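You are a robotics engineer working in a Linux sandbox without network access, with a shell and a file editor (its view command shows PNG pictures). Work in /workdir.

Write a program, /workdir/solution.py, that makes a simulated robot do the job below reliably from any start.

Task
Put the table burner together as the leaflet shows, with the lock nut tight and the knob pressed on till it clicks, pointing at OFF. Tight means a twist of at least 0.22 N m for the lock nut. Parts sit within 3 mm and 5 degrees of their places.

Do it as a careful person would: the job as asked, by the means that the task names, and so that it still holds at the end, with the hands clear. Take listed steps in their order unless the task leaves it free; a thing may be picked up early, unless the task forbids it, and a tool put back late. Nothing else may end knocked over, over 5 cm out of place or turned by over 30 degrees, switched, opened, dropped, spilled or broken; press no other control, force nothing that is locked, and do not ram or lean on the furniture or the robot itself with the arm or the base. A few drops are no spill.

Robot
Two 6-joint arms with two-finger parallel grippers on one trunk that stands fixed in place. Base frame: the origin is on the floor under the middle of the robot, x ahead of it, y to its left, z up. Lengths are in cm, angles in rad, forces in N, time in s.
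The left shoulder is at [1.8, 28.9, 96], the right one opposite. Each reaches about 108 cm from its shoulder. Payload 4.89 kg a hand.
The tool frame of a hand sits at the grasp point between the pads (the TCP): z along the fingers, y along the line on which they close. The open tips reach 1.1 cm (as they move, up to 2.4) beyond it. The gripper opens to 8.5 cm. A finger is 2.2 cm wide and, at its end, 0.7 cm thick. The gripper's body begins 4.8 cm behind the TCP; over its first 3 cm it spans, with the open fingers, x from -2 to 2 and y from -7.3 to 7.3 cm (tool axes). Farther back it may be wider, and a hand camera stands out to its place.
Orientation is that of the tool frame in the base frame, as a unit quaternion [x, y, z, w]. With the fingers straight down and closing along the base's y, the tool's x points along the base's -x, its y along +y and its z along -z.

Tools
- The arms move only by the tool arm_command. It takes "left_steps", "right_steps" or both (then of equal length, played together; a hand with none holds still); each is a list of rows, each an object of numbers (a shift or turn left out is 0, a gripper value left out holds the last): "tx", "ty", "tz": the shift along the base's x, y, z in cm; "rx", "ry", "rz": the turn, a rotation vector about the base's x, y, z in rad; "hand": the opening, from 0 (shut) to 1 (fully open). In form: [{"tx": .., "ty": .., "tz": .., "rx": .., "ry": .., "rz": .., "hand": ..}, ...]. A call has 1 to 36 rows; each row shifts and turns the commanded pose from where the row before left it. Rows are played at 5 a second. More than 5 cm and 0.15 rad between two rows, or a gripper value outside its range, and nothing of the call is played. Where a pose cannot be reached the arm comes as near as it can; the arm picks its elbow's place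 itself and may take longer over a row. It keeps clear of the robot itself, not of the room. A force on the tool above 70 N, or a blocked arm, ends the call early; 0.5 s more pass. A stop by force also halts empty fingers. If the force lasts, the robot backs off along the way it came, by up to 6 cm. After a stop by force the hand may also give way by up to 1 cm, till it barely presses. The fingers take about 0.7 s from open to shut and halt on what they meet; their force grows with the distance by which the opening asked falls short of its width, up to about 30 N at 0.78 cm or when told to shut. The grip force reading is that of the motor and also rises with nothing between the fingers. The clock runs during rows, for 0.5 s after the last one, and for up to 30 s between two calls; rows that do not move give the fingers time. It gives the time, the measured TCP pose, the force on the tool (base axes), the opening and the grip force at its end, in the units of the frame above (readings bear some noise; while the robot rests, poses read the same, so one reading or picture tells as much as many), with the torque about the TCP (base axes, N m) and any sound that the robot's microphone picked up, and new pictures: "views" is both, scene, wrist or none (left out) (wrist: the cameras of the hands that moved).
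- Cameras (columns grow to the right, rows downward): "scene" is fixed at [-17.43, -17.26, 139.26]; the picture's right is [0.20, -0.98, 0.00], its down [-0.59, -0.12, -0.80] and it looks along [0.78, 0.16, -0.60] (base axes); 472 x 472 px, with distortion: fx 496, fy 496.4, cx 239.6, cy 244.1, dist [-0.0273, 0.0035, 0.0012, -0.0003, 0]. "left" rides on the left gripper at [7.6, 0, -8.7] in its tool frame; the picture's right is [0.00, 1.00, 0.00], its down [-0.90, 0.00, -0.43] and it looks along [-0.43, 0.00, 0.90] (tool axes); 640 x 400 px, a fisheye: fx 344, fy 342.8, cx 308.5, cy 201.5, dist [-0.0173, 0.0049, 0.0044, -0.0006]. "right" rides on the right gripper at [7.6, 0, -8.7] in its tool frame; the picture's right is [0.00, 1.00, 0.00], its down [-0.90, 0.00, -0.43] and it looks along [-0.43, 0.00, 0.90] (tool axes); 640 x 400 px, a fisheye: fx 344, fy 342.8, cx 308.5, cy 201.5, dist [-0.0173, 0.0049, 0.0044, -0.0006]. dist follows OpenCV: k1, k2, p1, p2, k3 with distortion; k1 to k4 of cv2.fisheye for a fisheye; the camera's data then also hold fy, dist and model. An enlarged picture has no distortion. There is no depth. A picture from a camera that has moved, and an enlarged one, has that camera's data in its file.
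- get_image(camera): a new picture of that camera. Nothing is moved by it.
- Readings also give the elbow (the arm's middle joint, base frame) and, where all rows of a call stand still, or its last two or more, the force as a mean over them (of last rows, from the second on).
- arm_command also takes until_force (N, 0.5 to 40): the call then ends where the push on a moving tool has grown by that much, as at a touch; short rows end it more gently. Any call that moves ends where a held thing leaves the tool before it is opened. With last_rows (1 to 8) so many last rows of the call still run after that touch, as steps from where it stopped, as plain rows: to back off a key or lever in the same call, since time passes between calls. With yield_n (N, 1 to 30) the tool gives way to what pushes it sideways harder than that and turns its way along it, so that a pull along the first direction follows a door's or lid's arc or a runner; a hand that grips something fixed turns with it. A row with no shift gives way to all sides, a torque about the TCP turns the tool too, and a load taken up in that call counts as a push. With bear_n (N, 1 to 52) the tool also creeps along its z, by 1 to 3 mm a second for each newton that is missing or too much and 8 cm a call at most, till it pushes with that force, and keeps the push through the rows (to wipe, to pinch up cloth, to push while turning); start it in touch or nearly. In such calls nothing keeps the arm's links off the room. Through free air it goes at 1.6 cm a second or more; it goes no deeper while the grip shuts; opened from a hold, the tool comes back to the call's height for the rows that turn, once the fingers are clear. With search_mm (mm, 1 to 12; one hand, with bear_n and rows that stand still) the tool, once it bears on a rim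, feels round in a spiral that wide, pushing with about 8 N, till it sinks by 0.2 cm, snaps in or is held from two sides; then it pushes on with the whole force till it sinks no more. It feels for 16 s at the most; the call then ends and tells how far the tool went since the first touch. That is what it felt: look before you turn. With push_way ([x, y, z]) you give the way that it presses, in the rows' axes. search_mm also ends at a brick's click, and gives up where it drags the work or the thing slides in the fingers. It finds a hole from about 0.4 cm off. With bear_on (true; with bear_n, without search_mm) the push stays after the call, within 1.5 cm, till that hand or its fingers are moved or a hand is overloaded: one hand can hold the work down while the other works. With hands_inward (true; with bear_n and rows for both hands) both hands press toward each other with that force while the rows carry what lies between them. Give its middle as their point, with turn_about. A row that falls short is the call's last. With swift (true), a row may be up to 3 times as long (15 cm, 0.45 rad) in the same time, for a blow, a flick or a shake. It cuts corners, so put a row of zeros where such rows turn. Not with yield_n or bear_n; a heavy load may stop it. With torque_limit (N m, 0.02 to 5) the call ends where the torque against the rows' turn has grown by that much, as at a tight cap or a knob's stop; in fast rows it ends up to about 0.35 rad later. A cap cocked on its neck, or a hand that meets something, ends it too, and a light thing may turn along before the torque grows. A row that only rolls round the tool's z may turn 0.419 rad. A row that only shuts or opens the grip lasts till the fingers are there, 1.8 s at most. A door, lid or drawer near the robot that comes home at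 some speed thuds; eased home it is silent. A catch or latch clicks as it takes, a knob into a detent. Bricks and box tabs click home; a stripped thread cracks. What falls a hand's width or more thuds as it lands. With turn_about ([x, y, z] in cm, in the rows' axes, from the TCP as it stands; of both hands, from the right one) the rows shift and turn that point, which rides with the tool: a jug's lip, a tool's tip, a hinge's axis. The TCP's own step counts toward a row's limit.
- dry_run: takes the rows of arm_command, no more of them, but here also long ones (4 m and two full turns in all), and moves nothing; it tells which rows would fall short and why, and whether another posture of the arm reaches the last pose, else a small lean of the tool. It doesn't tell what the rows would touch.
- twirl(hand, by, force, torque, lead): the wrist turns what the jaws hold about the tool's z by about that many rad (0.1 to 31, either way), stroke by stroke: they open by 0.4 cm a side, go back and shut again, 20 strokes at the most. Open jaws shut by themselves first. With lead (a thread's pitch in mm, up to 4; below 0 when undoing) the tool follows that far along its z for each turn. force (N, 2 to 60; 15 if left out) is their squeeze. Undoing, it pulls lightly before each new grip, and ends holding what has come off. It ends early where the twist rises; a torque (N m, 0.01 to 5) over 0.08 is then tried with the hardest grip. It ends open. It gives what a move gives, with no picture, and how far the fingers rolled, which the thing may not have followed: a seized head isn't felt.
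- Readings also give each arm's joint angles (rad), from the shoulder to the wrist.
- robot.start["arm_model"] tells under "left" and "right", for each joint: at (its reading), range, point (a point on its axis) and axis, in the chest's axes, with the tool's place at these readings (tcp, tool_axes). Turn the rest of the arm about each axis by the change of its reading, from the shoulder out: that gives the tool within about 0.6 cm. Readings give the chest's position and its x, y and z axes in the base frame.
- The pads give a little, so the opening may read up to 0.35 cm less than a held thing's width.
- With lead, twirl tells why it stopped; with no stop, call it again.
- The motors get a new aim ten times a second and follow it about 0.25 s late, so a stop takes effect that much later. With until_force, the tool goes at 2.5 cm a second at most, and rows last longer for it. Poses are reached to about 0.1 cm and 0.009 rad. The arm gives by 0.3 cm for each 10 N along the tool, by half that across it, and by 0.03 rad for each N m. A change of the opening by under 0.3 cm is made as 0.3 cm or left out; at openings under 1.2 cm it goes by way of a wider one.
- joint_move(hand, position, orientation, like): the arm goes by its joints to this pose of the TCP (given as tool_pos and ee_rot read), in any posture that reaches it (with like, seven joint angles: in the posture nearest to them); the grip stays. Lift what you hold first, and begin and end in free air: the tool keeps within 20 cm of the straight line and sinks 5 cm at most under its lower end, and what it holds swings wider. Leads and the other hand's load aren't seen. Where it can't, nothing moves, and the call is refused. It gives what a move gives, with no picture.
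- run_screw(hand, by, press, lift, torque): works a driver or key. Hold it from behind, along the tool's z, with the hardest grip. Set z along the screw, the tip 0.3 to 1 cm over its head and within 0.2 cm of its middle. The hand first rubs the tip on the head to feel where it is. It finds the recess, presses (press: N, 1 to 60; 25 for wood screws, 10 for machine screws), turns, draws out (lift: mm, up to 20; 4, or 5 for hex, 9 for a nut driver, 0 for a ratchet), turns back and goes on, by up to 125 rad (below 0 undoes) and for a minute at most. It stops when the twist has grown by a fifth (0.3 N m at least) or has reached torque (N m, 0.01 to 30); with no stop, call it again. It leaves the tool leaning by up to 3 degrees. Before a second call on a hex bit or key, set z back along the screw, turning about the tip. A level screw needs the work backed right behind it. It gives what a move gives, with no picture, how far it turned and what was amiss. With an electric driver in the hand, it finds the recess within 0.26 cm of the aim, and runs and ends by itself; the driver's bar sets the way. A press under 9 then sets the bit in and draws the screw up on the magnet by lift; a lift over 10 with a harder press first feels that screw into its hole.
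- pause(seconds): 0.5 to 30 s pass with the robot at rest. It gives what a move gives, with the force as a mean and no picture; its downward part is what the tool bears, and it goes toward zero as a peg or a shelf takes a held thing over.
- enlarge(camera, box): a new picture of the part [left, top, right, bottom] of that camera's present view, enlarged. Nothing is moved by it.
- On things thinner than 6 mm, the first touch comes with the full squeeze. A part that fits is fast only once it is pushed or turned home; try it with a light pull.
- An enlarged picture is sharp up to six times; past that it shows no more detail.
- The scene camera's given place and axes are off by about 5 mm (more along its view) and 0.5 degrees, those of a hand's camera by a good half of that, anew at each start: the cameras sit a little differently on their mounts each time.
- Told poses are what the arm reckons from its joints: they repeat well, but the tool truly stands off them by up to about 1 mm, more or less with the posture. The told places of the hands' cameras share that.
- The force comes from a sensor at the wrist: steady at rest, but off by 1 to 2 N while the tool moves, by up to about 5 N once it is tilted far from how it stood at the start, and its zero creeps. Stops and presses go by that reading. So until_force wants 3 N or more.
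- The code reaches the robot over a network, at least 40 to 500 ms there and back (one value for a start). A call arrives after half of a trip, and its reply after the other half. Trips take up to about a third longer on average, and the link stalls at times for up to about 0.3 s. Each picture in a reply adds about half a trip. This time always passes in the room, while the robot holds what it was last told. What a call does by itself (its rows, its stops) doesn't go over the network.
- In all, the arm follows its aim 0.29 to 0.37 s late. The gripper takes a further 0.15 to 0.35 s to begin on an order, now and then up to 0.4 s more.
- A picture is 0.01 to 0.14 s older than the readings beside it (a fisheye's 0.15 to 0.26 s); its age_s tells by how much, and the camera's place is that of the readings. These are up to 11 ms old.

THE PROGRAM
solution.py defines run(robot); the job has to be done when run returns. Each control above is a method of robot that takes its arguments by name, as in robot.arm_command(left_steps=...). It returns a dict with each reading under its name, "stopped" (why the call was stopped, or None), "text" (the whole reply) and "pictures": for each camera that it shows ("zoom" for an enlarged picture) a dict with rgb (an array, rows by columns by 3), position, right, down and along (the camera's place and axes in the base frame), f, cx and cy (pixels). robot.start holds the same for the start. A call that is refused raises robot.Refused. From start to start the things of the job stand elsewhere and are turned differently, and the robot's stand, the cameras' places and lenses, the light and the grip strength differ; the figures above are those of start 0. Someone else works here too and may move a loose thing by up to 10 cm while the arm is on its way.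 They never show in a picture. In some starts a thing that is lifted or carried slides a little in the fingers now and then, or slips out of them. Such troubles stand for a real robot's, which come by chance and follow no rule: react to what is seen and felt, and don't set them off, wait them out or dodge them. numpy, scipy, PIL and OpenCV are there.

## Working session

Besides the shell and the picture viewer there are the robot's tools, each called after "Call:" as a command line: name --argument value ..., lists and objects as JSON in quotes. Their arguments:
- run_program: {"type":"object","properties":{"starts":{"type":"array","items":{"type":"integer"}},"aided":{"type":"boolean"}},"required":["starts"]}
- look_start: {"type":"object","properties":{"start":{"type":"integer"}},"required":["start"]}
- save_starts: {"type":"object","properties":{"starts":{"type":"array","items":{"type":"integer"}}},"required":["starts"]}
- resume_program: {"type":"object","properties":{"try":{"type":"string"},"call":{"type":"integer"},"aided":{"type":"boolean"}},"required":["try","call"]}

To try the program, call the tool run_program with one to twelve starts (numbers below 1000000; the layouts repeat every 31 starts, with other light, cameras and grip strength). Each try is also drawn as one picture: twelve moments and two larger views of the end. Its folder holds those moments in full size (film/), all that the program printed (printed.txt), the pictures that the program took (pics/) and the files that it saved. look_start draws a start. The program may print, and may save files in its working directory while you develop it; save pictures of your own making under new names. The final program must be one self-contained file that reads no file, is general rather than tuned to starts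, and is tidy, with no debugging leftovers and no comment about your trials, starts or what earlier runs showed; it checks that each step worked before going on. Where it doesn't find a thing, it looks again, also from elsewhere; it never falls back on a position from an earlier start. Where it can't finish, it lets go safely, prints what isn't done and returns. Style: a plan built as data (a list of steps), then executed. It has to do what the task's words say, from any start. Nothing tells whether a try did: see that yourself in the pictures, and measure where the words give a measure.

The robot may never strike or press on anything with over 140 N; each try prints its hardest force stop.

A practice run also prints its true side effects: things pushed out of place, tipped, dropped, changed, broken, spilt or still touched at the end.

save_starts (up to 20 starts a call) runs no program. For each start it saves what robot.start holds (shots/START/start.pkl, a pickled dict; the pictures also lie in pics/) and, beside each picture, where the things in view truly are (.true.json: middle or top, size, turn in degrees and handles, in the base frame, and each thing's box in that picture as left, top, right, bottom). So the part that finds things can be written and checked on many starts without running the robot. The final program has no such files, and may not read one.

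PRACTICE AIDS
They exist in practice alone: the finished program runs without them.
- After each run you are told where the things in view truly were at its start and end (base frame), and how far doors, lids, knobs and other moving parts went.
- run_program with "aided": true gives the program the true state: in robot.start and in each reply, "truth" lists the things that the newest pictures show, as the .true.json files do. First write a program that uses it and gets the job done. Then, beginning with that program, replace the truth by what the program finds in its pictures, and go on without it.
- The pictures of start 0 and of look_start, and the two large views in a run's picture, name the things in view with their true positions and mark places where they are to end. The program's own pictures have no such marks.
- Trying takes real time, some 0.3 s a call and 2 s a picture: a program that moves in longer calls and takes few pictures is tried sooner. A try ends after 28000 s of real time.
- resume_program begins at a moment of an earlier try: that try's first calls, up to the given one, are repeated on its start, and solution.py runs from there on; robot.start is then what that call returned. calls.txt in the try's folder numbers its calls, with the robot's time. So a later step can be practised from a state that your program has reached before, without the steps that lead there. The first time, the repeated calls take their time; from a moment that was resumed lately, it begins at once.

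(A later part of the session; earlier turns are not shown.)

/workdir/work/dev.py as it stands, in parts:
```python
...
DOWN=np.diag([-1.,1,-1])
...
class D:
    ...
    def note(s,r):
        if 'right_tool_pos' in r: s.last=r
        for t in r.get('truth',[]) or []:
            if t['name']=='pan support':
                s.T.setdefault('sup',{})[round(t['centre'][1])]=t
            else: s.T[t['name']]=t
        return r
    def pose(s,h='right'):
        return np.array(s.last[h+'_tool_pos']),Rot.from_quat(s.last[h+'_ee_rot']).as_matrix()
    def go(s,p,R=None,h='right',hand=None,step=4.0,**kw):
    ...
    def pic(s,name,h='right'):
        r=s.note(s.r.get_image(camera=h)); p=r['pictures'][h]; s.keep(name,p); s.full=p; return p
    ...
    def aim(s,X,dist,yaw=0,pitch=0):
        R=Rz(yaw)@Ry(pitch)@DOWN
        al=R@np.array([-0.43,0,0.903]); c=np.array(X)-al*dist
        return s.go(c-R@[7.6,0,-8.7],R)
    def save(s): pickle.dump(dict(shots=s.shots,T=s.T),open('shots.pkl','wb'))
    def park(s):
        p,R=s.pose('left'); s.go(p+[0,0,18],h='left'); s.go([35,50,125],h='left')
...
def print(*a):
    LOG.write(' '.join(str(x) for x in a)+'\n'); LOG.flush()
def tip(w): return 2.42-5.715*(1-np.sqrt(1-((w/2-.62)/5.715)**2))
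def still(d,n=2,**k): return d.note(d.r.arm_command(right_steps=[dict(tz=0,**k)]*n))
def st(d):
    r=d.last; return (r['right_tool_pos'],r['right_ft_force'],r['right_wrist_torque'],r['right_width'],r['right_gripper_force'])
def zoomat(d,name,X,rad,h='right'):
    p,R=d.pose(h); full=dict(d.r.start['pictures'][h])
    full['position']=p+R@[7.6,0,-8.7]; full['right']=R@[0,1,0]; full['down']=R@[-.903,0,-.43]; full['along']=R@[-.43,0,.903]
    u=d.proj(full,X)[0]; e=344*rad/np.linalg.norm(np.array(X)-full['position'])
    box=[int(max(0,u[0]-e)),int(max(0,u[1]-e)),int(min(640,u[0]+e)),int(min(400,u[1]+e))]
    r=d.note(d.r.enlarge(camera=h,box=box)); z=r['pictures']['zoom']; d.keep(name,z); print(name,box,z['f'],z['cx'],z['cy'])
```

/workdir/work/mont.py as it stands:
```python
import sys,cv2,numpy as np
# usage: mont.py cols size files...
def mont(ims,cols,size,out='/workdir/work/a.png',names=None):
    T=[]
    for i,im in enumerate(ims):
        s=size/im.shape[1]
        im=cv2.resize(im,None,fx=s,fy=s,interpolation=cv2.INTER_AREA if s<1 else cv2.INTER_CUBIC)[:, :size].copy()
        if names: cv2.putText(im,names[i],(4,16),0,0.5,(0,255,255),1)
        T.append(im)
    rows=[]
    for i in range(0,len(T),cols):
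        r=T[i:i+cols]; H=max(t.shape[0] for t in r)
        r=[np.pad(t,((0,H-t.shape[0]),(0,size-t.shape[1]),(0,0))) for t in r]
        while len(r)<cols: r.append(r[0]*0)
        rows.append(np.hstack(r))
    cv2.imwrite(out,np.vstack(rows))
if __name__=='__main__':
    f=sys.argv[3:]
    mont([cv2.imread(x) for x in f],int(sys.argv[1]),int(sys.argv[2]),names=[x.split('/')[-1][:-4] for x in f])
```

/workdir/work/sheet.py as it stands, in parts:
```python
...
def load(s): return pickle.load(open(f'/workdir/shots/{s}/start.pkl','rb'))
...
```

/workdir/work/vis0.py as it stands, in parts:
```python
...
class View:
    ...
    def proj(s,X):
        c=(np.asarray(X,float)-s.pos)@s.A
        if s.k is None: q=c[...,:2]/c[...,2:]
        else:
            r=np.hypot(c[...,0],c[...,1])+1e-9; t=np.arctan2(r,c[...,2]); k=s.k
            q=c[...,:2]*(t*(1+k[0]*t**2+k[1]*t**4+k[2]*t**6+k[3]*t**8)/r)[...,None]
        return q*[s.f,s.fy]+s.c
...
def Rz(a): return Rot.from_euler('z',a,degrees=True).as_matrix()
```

View /workdir/work/b.png

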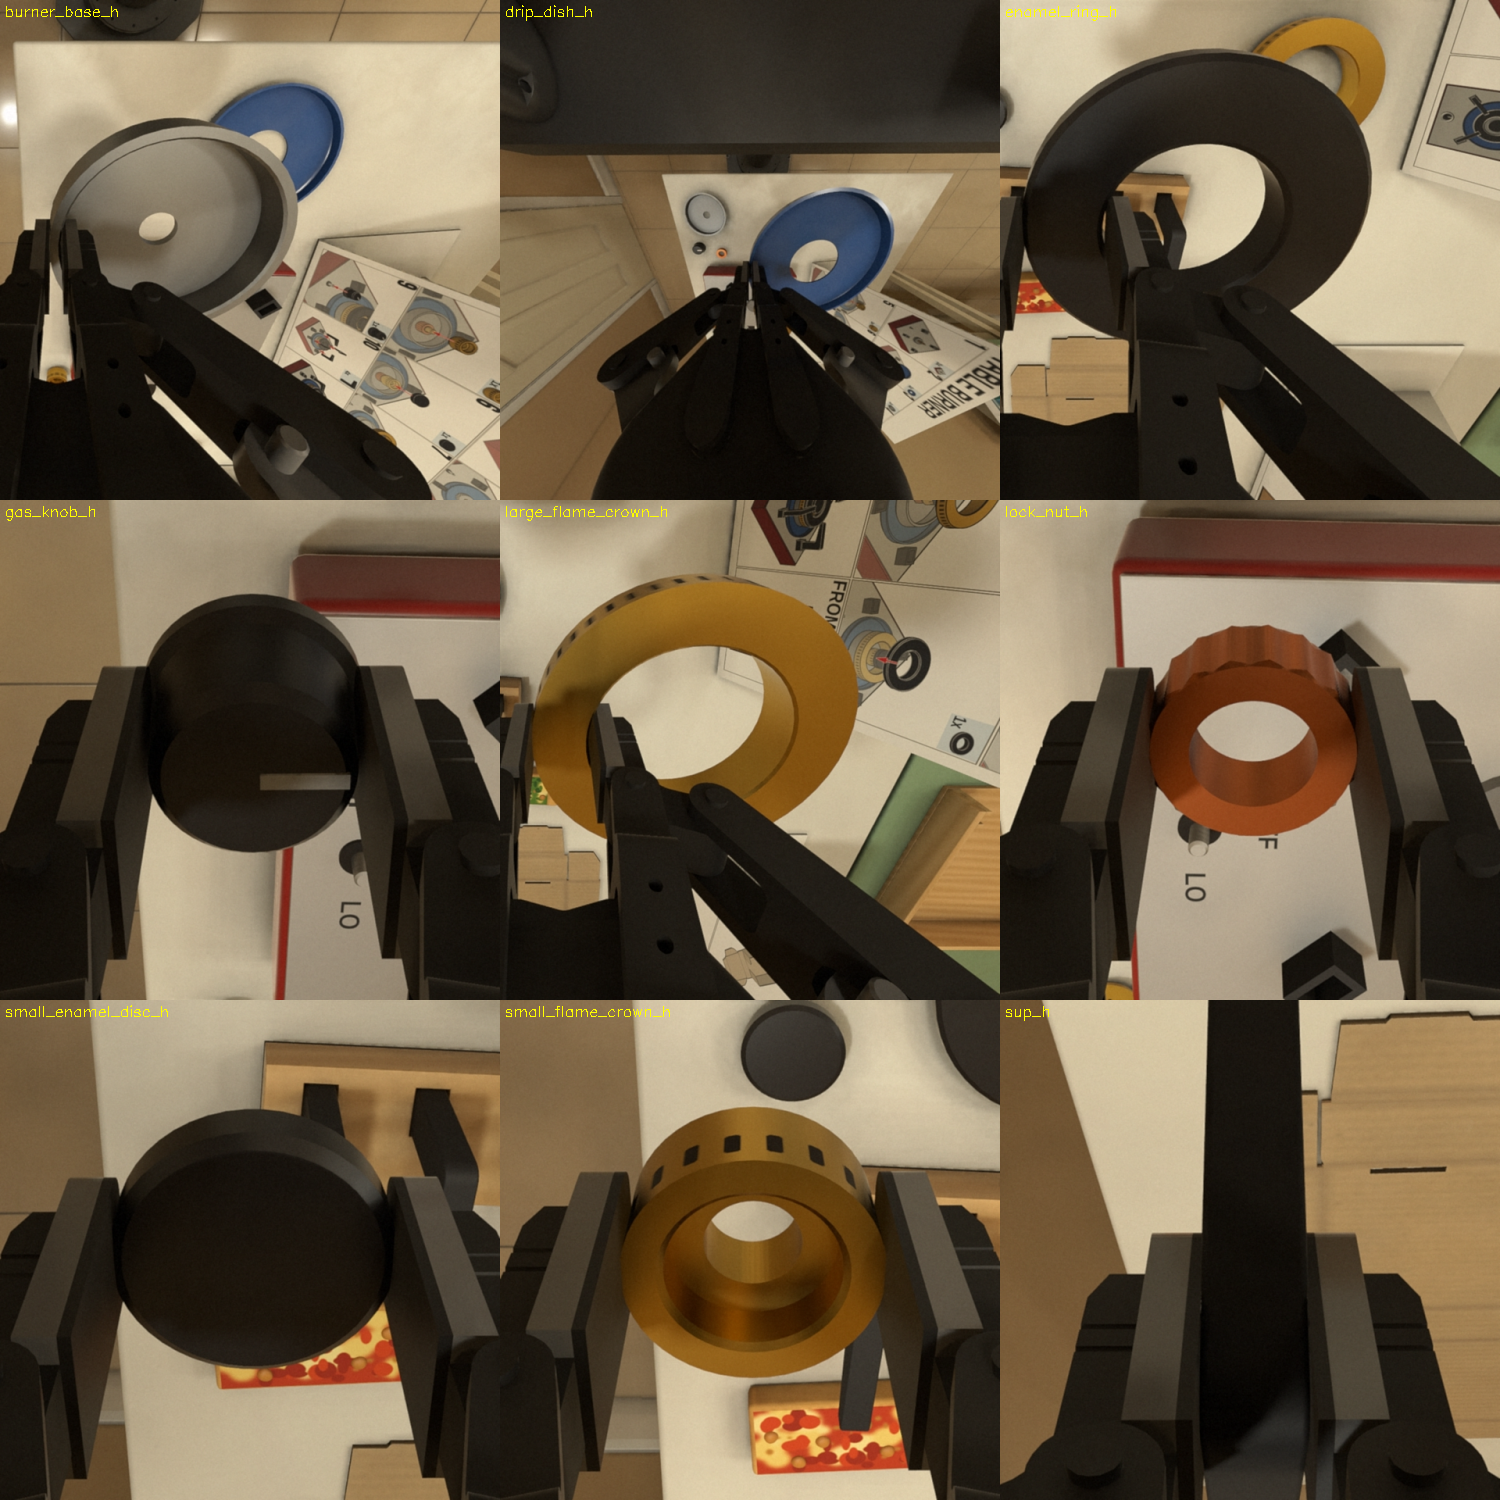

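View /workdir/work/a.png

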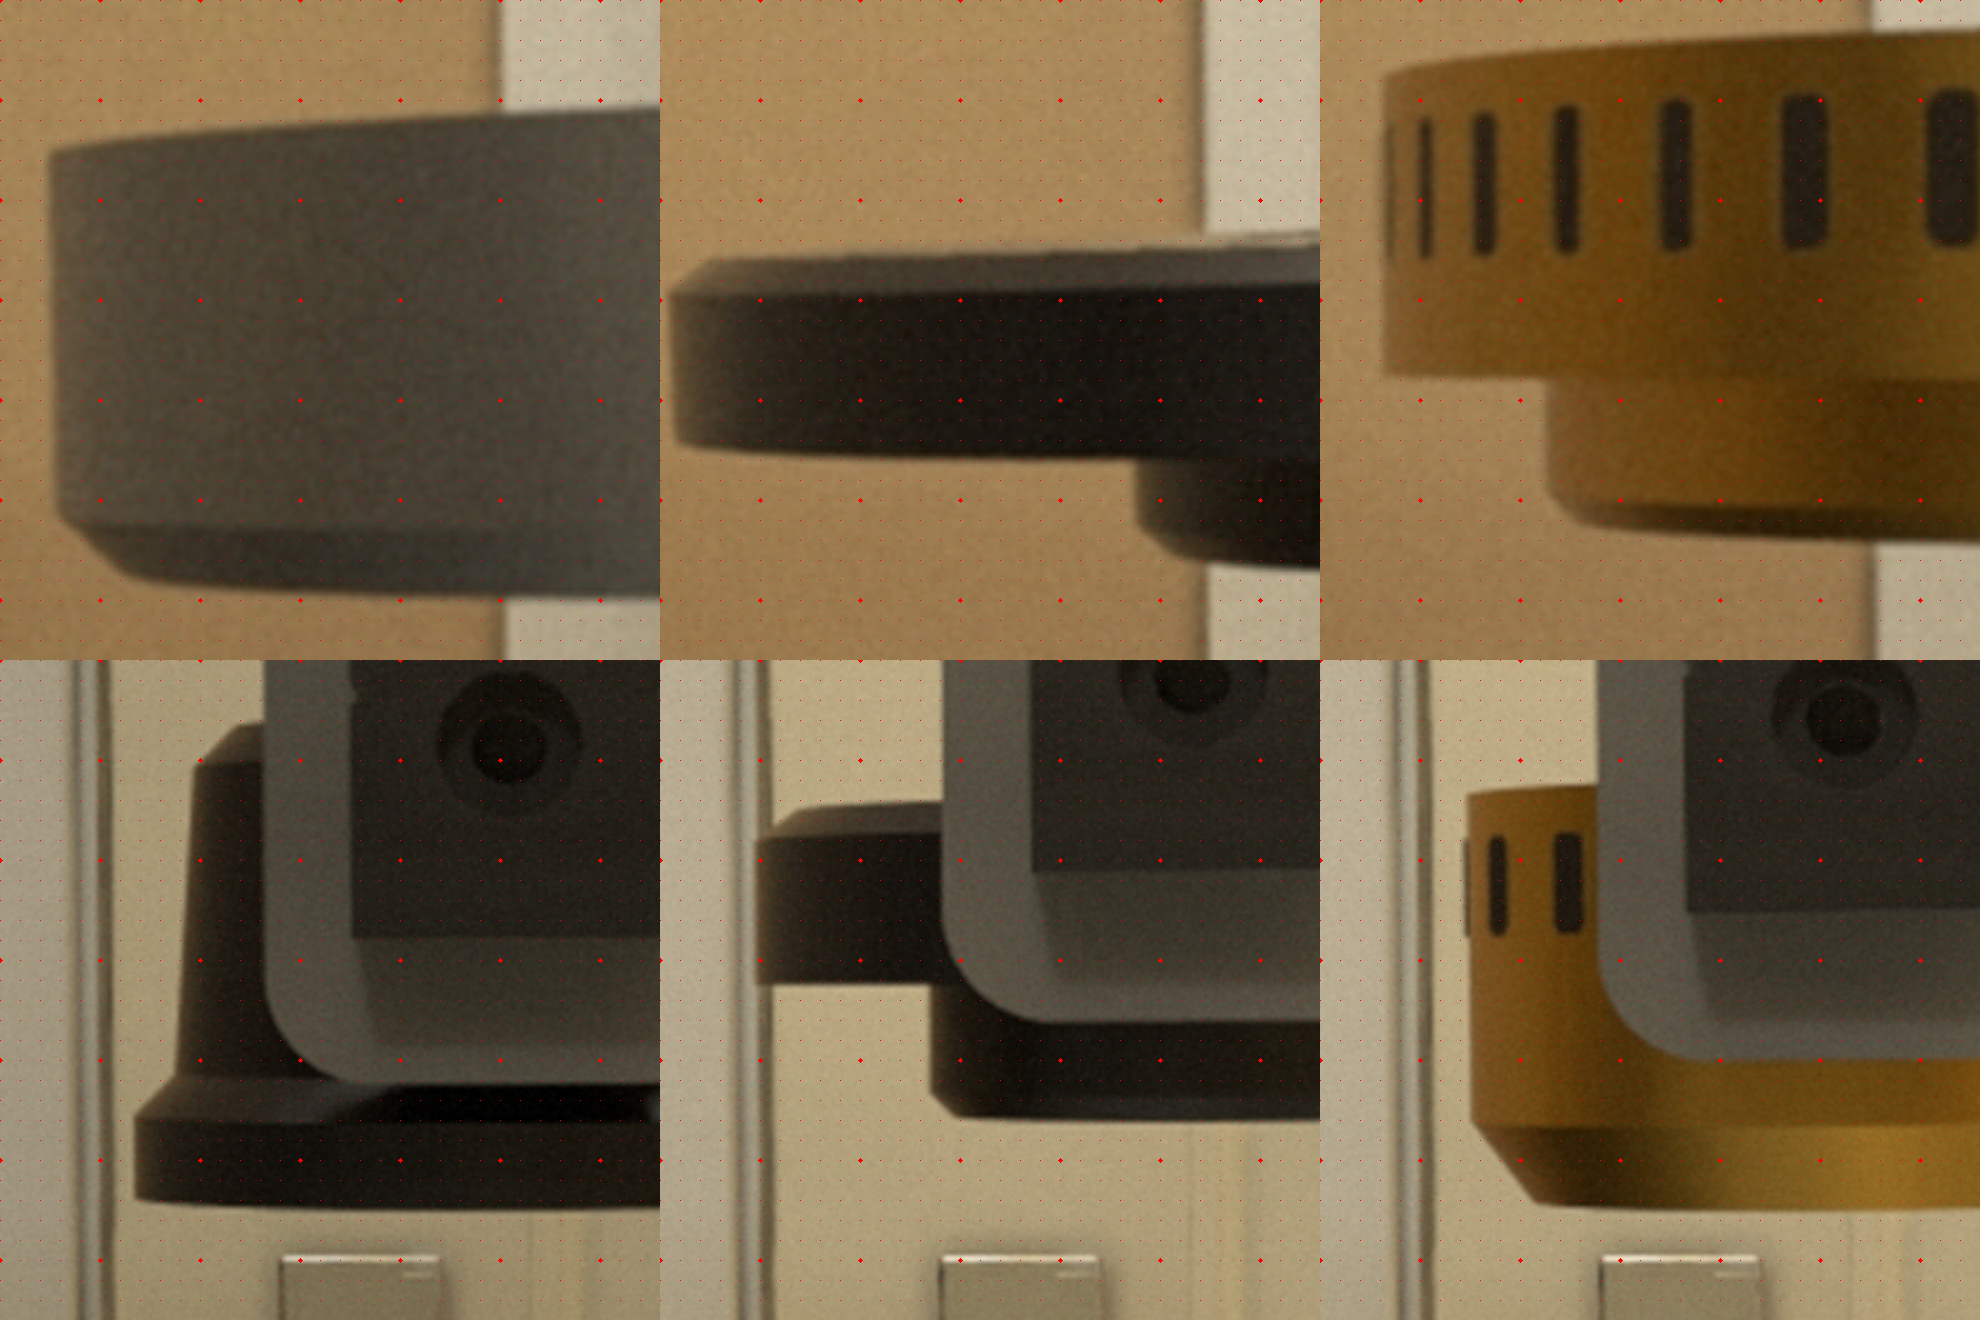

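```bash
cd /workdir; cat > work/e4.py <<'E'
def run(robot):
    d=D(robot); d.park(); T=d.T
    d.go([55,-10,110],DOWN); d.pic('over')
    # stem of start 22 as probe
    for depth in [0.3,0.55,0.75,1.0,1.4,1.9,2.5]:
        d.go([56.98,-3.75-5.0,83.6-depth+tip(2.1)+(4 if depth==0.3 else 0)],DOWN,hand=2.1/8.53); d.go([56.98,-3.75-4.6,83.6-depth+tip(2.1)]); still(d)
        r=d.note(robot.arm_command(right_steps=[{'ty':0.15}]*20,until_force=4)); r=d.note(robot.arm_command(right_steps=[{'ty':0.05},{'ty':0},{'ty':0}]))
        print(depth,st(d),'thick',-3.75-0.68-r['right_tool_pos'][1]-r['right_width']/2)
        d.go(d.pose()[0]+[0,-1.5,0])
    d.go([57,-10,100])
    X=np.array(T['sup'][min(T['sup'])]['centre'])
    for k,(yw,pt) in enumerate([(90,-45),(60,-35)]):
        d.aim(X,24,yw,pt); still(d); zoomat(d,f'sup{k}',X,6)
    d.go([57,-10,100],DOWN)
    X=np.array([56.98,-3.75,82.2]); d.aim(X+[0,0,2],20,90,-40); still(d); zoomat(d,f'stem',X,3)
    d.save()
E
cat work/dev.py work/e4.py > solution.py
```

```text
(no output)
```

Call:
run_program --starts '[22]' --aided true

```text
start 22: the program ran to its end; ended at 95 s after 57 calls; force stops 0; side effects: none; picture: runs/008_start22/film.png
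truly, at the start (base frame, cm): burner body middle [57.0, -5.0, 78.8], turned -1.0 degrees; pan support middle [90.5, -17.9, 78.1], turned 177.0 degrees; pan support middle [90.7, -13.5, 78.1], turned 177.0 degrees; pan support middle [91.0, -9.1, 78.1], turned 177.0 degrees; pan support middle [91.2, -4.7, 78.1], turned 177.0 degrees; drip dish middle [32.3, 2.5, 74.7], turned 10.0 degrees; burner base middle [29.5, -17.3, 75.0], turned 13.0 degrees; small flame crown middle [74.5, -22.3, 75.0], turned 0.0 degrees; small enamel disc middle [80.3, -20.5, 74.7], turned -4.0 degrees; large flame crown middle [78.3, 6.5, 75.0], turned -1.0 degrees; enamel ring middle [77.5, -9.3, 74.7], turned -2.0 degrees; lock nut middle [40.9, -14.5, 74.6], turned -4.0 degrees; gas knob middle [39.2, -21.1, 75.1], turned 1.0 degrees; leaflet middle [64.7, 25.8, 87.3], turned 5.0 degrees
truly, at the end (base frame, cm): burner body middle [57.0, -5.0, 78.8], turned -1.0 degrees; pan support middle [90.5, -17.9, 78.1], turned 177.0 degrees; pan support middle [90.7, -13.5, 78.1], turned 177.0 degrees; pan support middle [91.0, -9.1, 78.1], turned 177.0 degrees; pan support middle [91.2, -4.7, 78.1], turned 177.0 degrees; drip dish middle [32.3, 2.5, 74.7], turned 10.0 degrees; burner base middle [29.5, -17.3, 75.0], turned 13.0 degrees; small flame crown middle [74.5, -22.3, 75.0], turned 0.0 degrees; small enamel disc middle [80.3, -20.5, 74.7], turned -4.0 degrees; large flame crown middle [78.3, 6.5, 75.0], turned -1.0 degrees; enamel ring middle [77.5, -9.3, 74.7], turned -2.0 degrees; lock nut middle [40.9, -14.5, 74.6], turned -4.0 degrees; gas knob middle [39.2, -21.1, 75.1], turned 1.0 degrees; drying block middle [89.5, -11.2, 75.2], turned -3.0 degrees; leaflet middle [64.7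, 25.8, 87.3], turned 5.0 degrees
```

```bash
cd /workdir/runs/008_start22; cat log.txt; cd ../../work; cat > m6.py <<'E'
from vis0 import *
from mont import mont
S={s['name']:s for s in pickle.load(open('/workdir/runs/008_start22/shots.pkl','rb'))['shots']}
cal=np.array([-0.134,0.205,-0.306,0.005,0.006,0.])
def rect(v,O,ex,ez,w,h,k):
    a,b=np.meshgrid(np.arange(int(w*k))/k,np.arange(int(h*k))/k)
    u=v.proj(O+a[...,None]*ex+(h-b[...,None])*ez).astype(np.float32)
    im=cv2.remap(v.rgb[...,::-1],u[...,0],u[...,1],cv2.INTER_CUBIC); im=(255*(im/255.)**.6).astype(np.uint8)
    for i in range(0,int(w*k),k//2):
        for j in range(0,int(h*k),k//2): cv2.circle(im,(i,int(h*k)-j),2 if i%k==0 and j%k==0 else 0,(0,0,255),-1)
    return im
ex=Rz(-3)@[1,0,0]; ey=Rz(-3)@[0,1,0]
O=np.array([90.5,-17.87,74.])-4.5*ex-0.6*ey
ims=[rect(View(S[n],cal),O,ex,np.array([0,0,1]),9,9,70) for n in('sup0','sup1')]
ims.append(rect(View(S['stem'],cal),np.array([56.98-2,-3.75,80]),np.array([1,0,0]),np.array([0,0,1]),4,4,160))
mont(ims,3,630)
E
python3 m6.py
```

```text
0.3 ([57.0, -5.38, 85.71], [-1.5, -1.7, 1.9], [0.0, 0.05, 0.01], 2.2, 0.2) thick -0.1499999999999999
0.55 ([56.99, -5.75, 85.43], [-0.4, -2.2, 0.2], [-0.04, 0.01, 0.0], 2.16, 0.1) thick 0.2400000000000002
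0.75 ([57.0, -5.9, 85.28], [1.3, -2.3, 1.6], [-0.05, 0.01, -0.03], 2.2, 0.1) thick 0.37000000000000055
1.0 ([56.95, -6.69, 84.97], [-0.4, -2.2, -0.8], [-0.09, -0.04, 0.01], 2.09, 0.1) thick 1.2150000000000007
1.4 ([56.96, -6.85, 84.55], [-0.3, -2.4, -0.6], [-0.07, -0.03, -0.01], 2.05, 0.1) thick 1.395
1.9 ([56.94, -6.84, 84.08], [-0.3, -2.7, -0.1], [0.04, -0.03, 0.01], 2.09, 0.0) thick 1.3650000000000002
2.5 ([57.01, -7.03, 83.47], [-0.3, -2.2, -0.4], [-0.1, 0.0, 0.0], 2.09, 0.1) thick 1.5550000000000006
sup0 [223, 117, 394, 288] 1226.5 319.8 316.0
sup1 [223, 114, 395, 286] 1219.1 317.6 325.6
stem [259, 122, 357, 221] 2167.1 323.2 515.9
```

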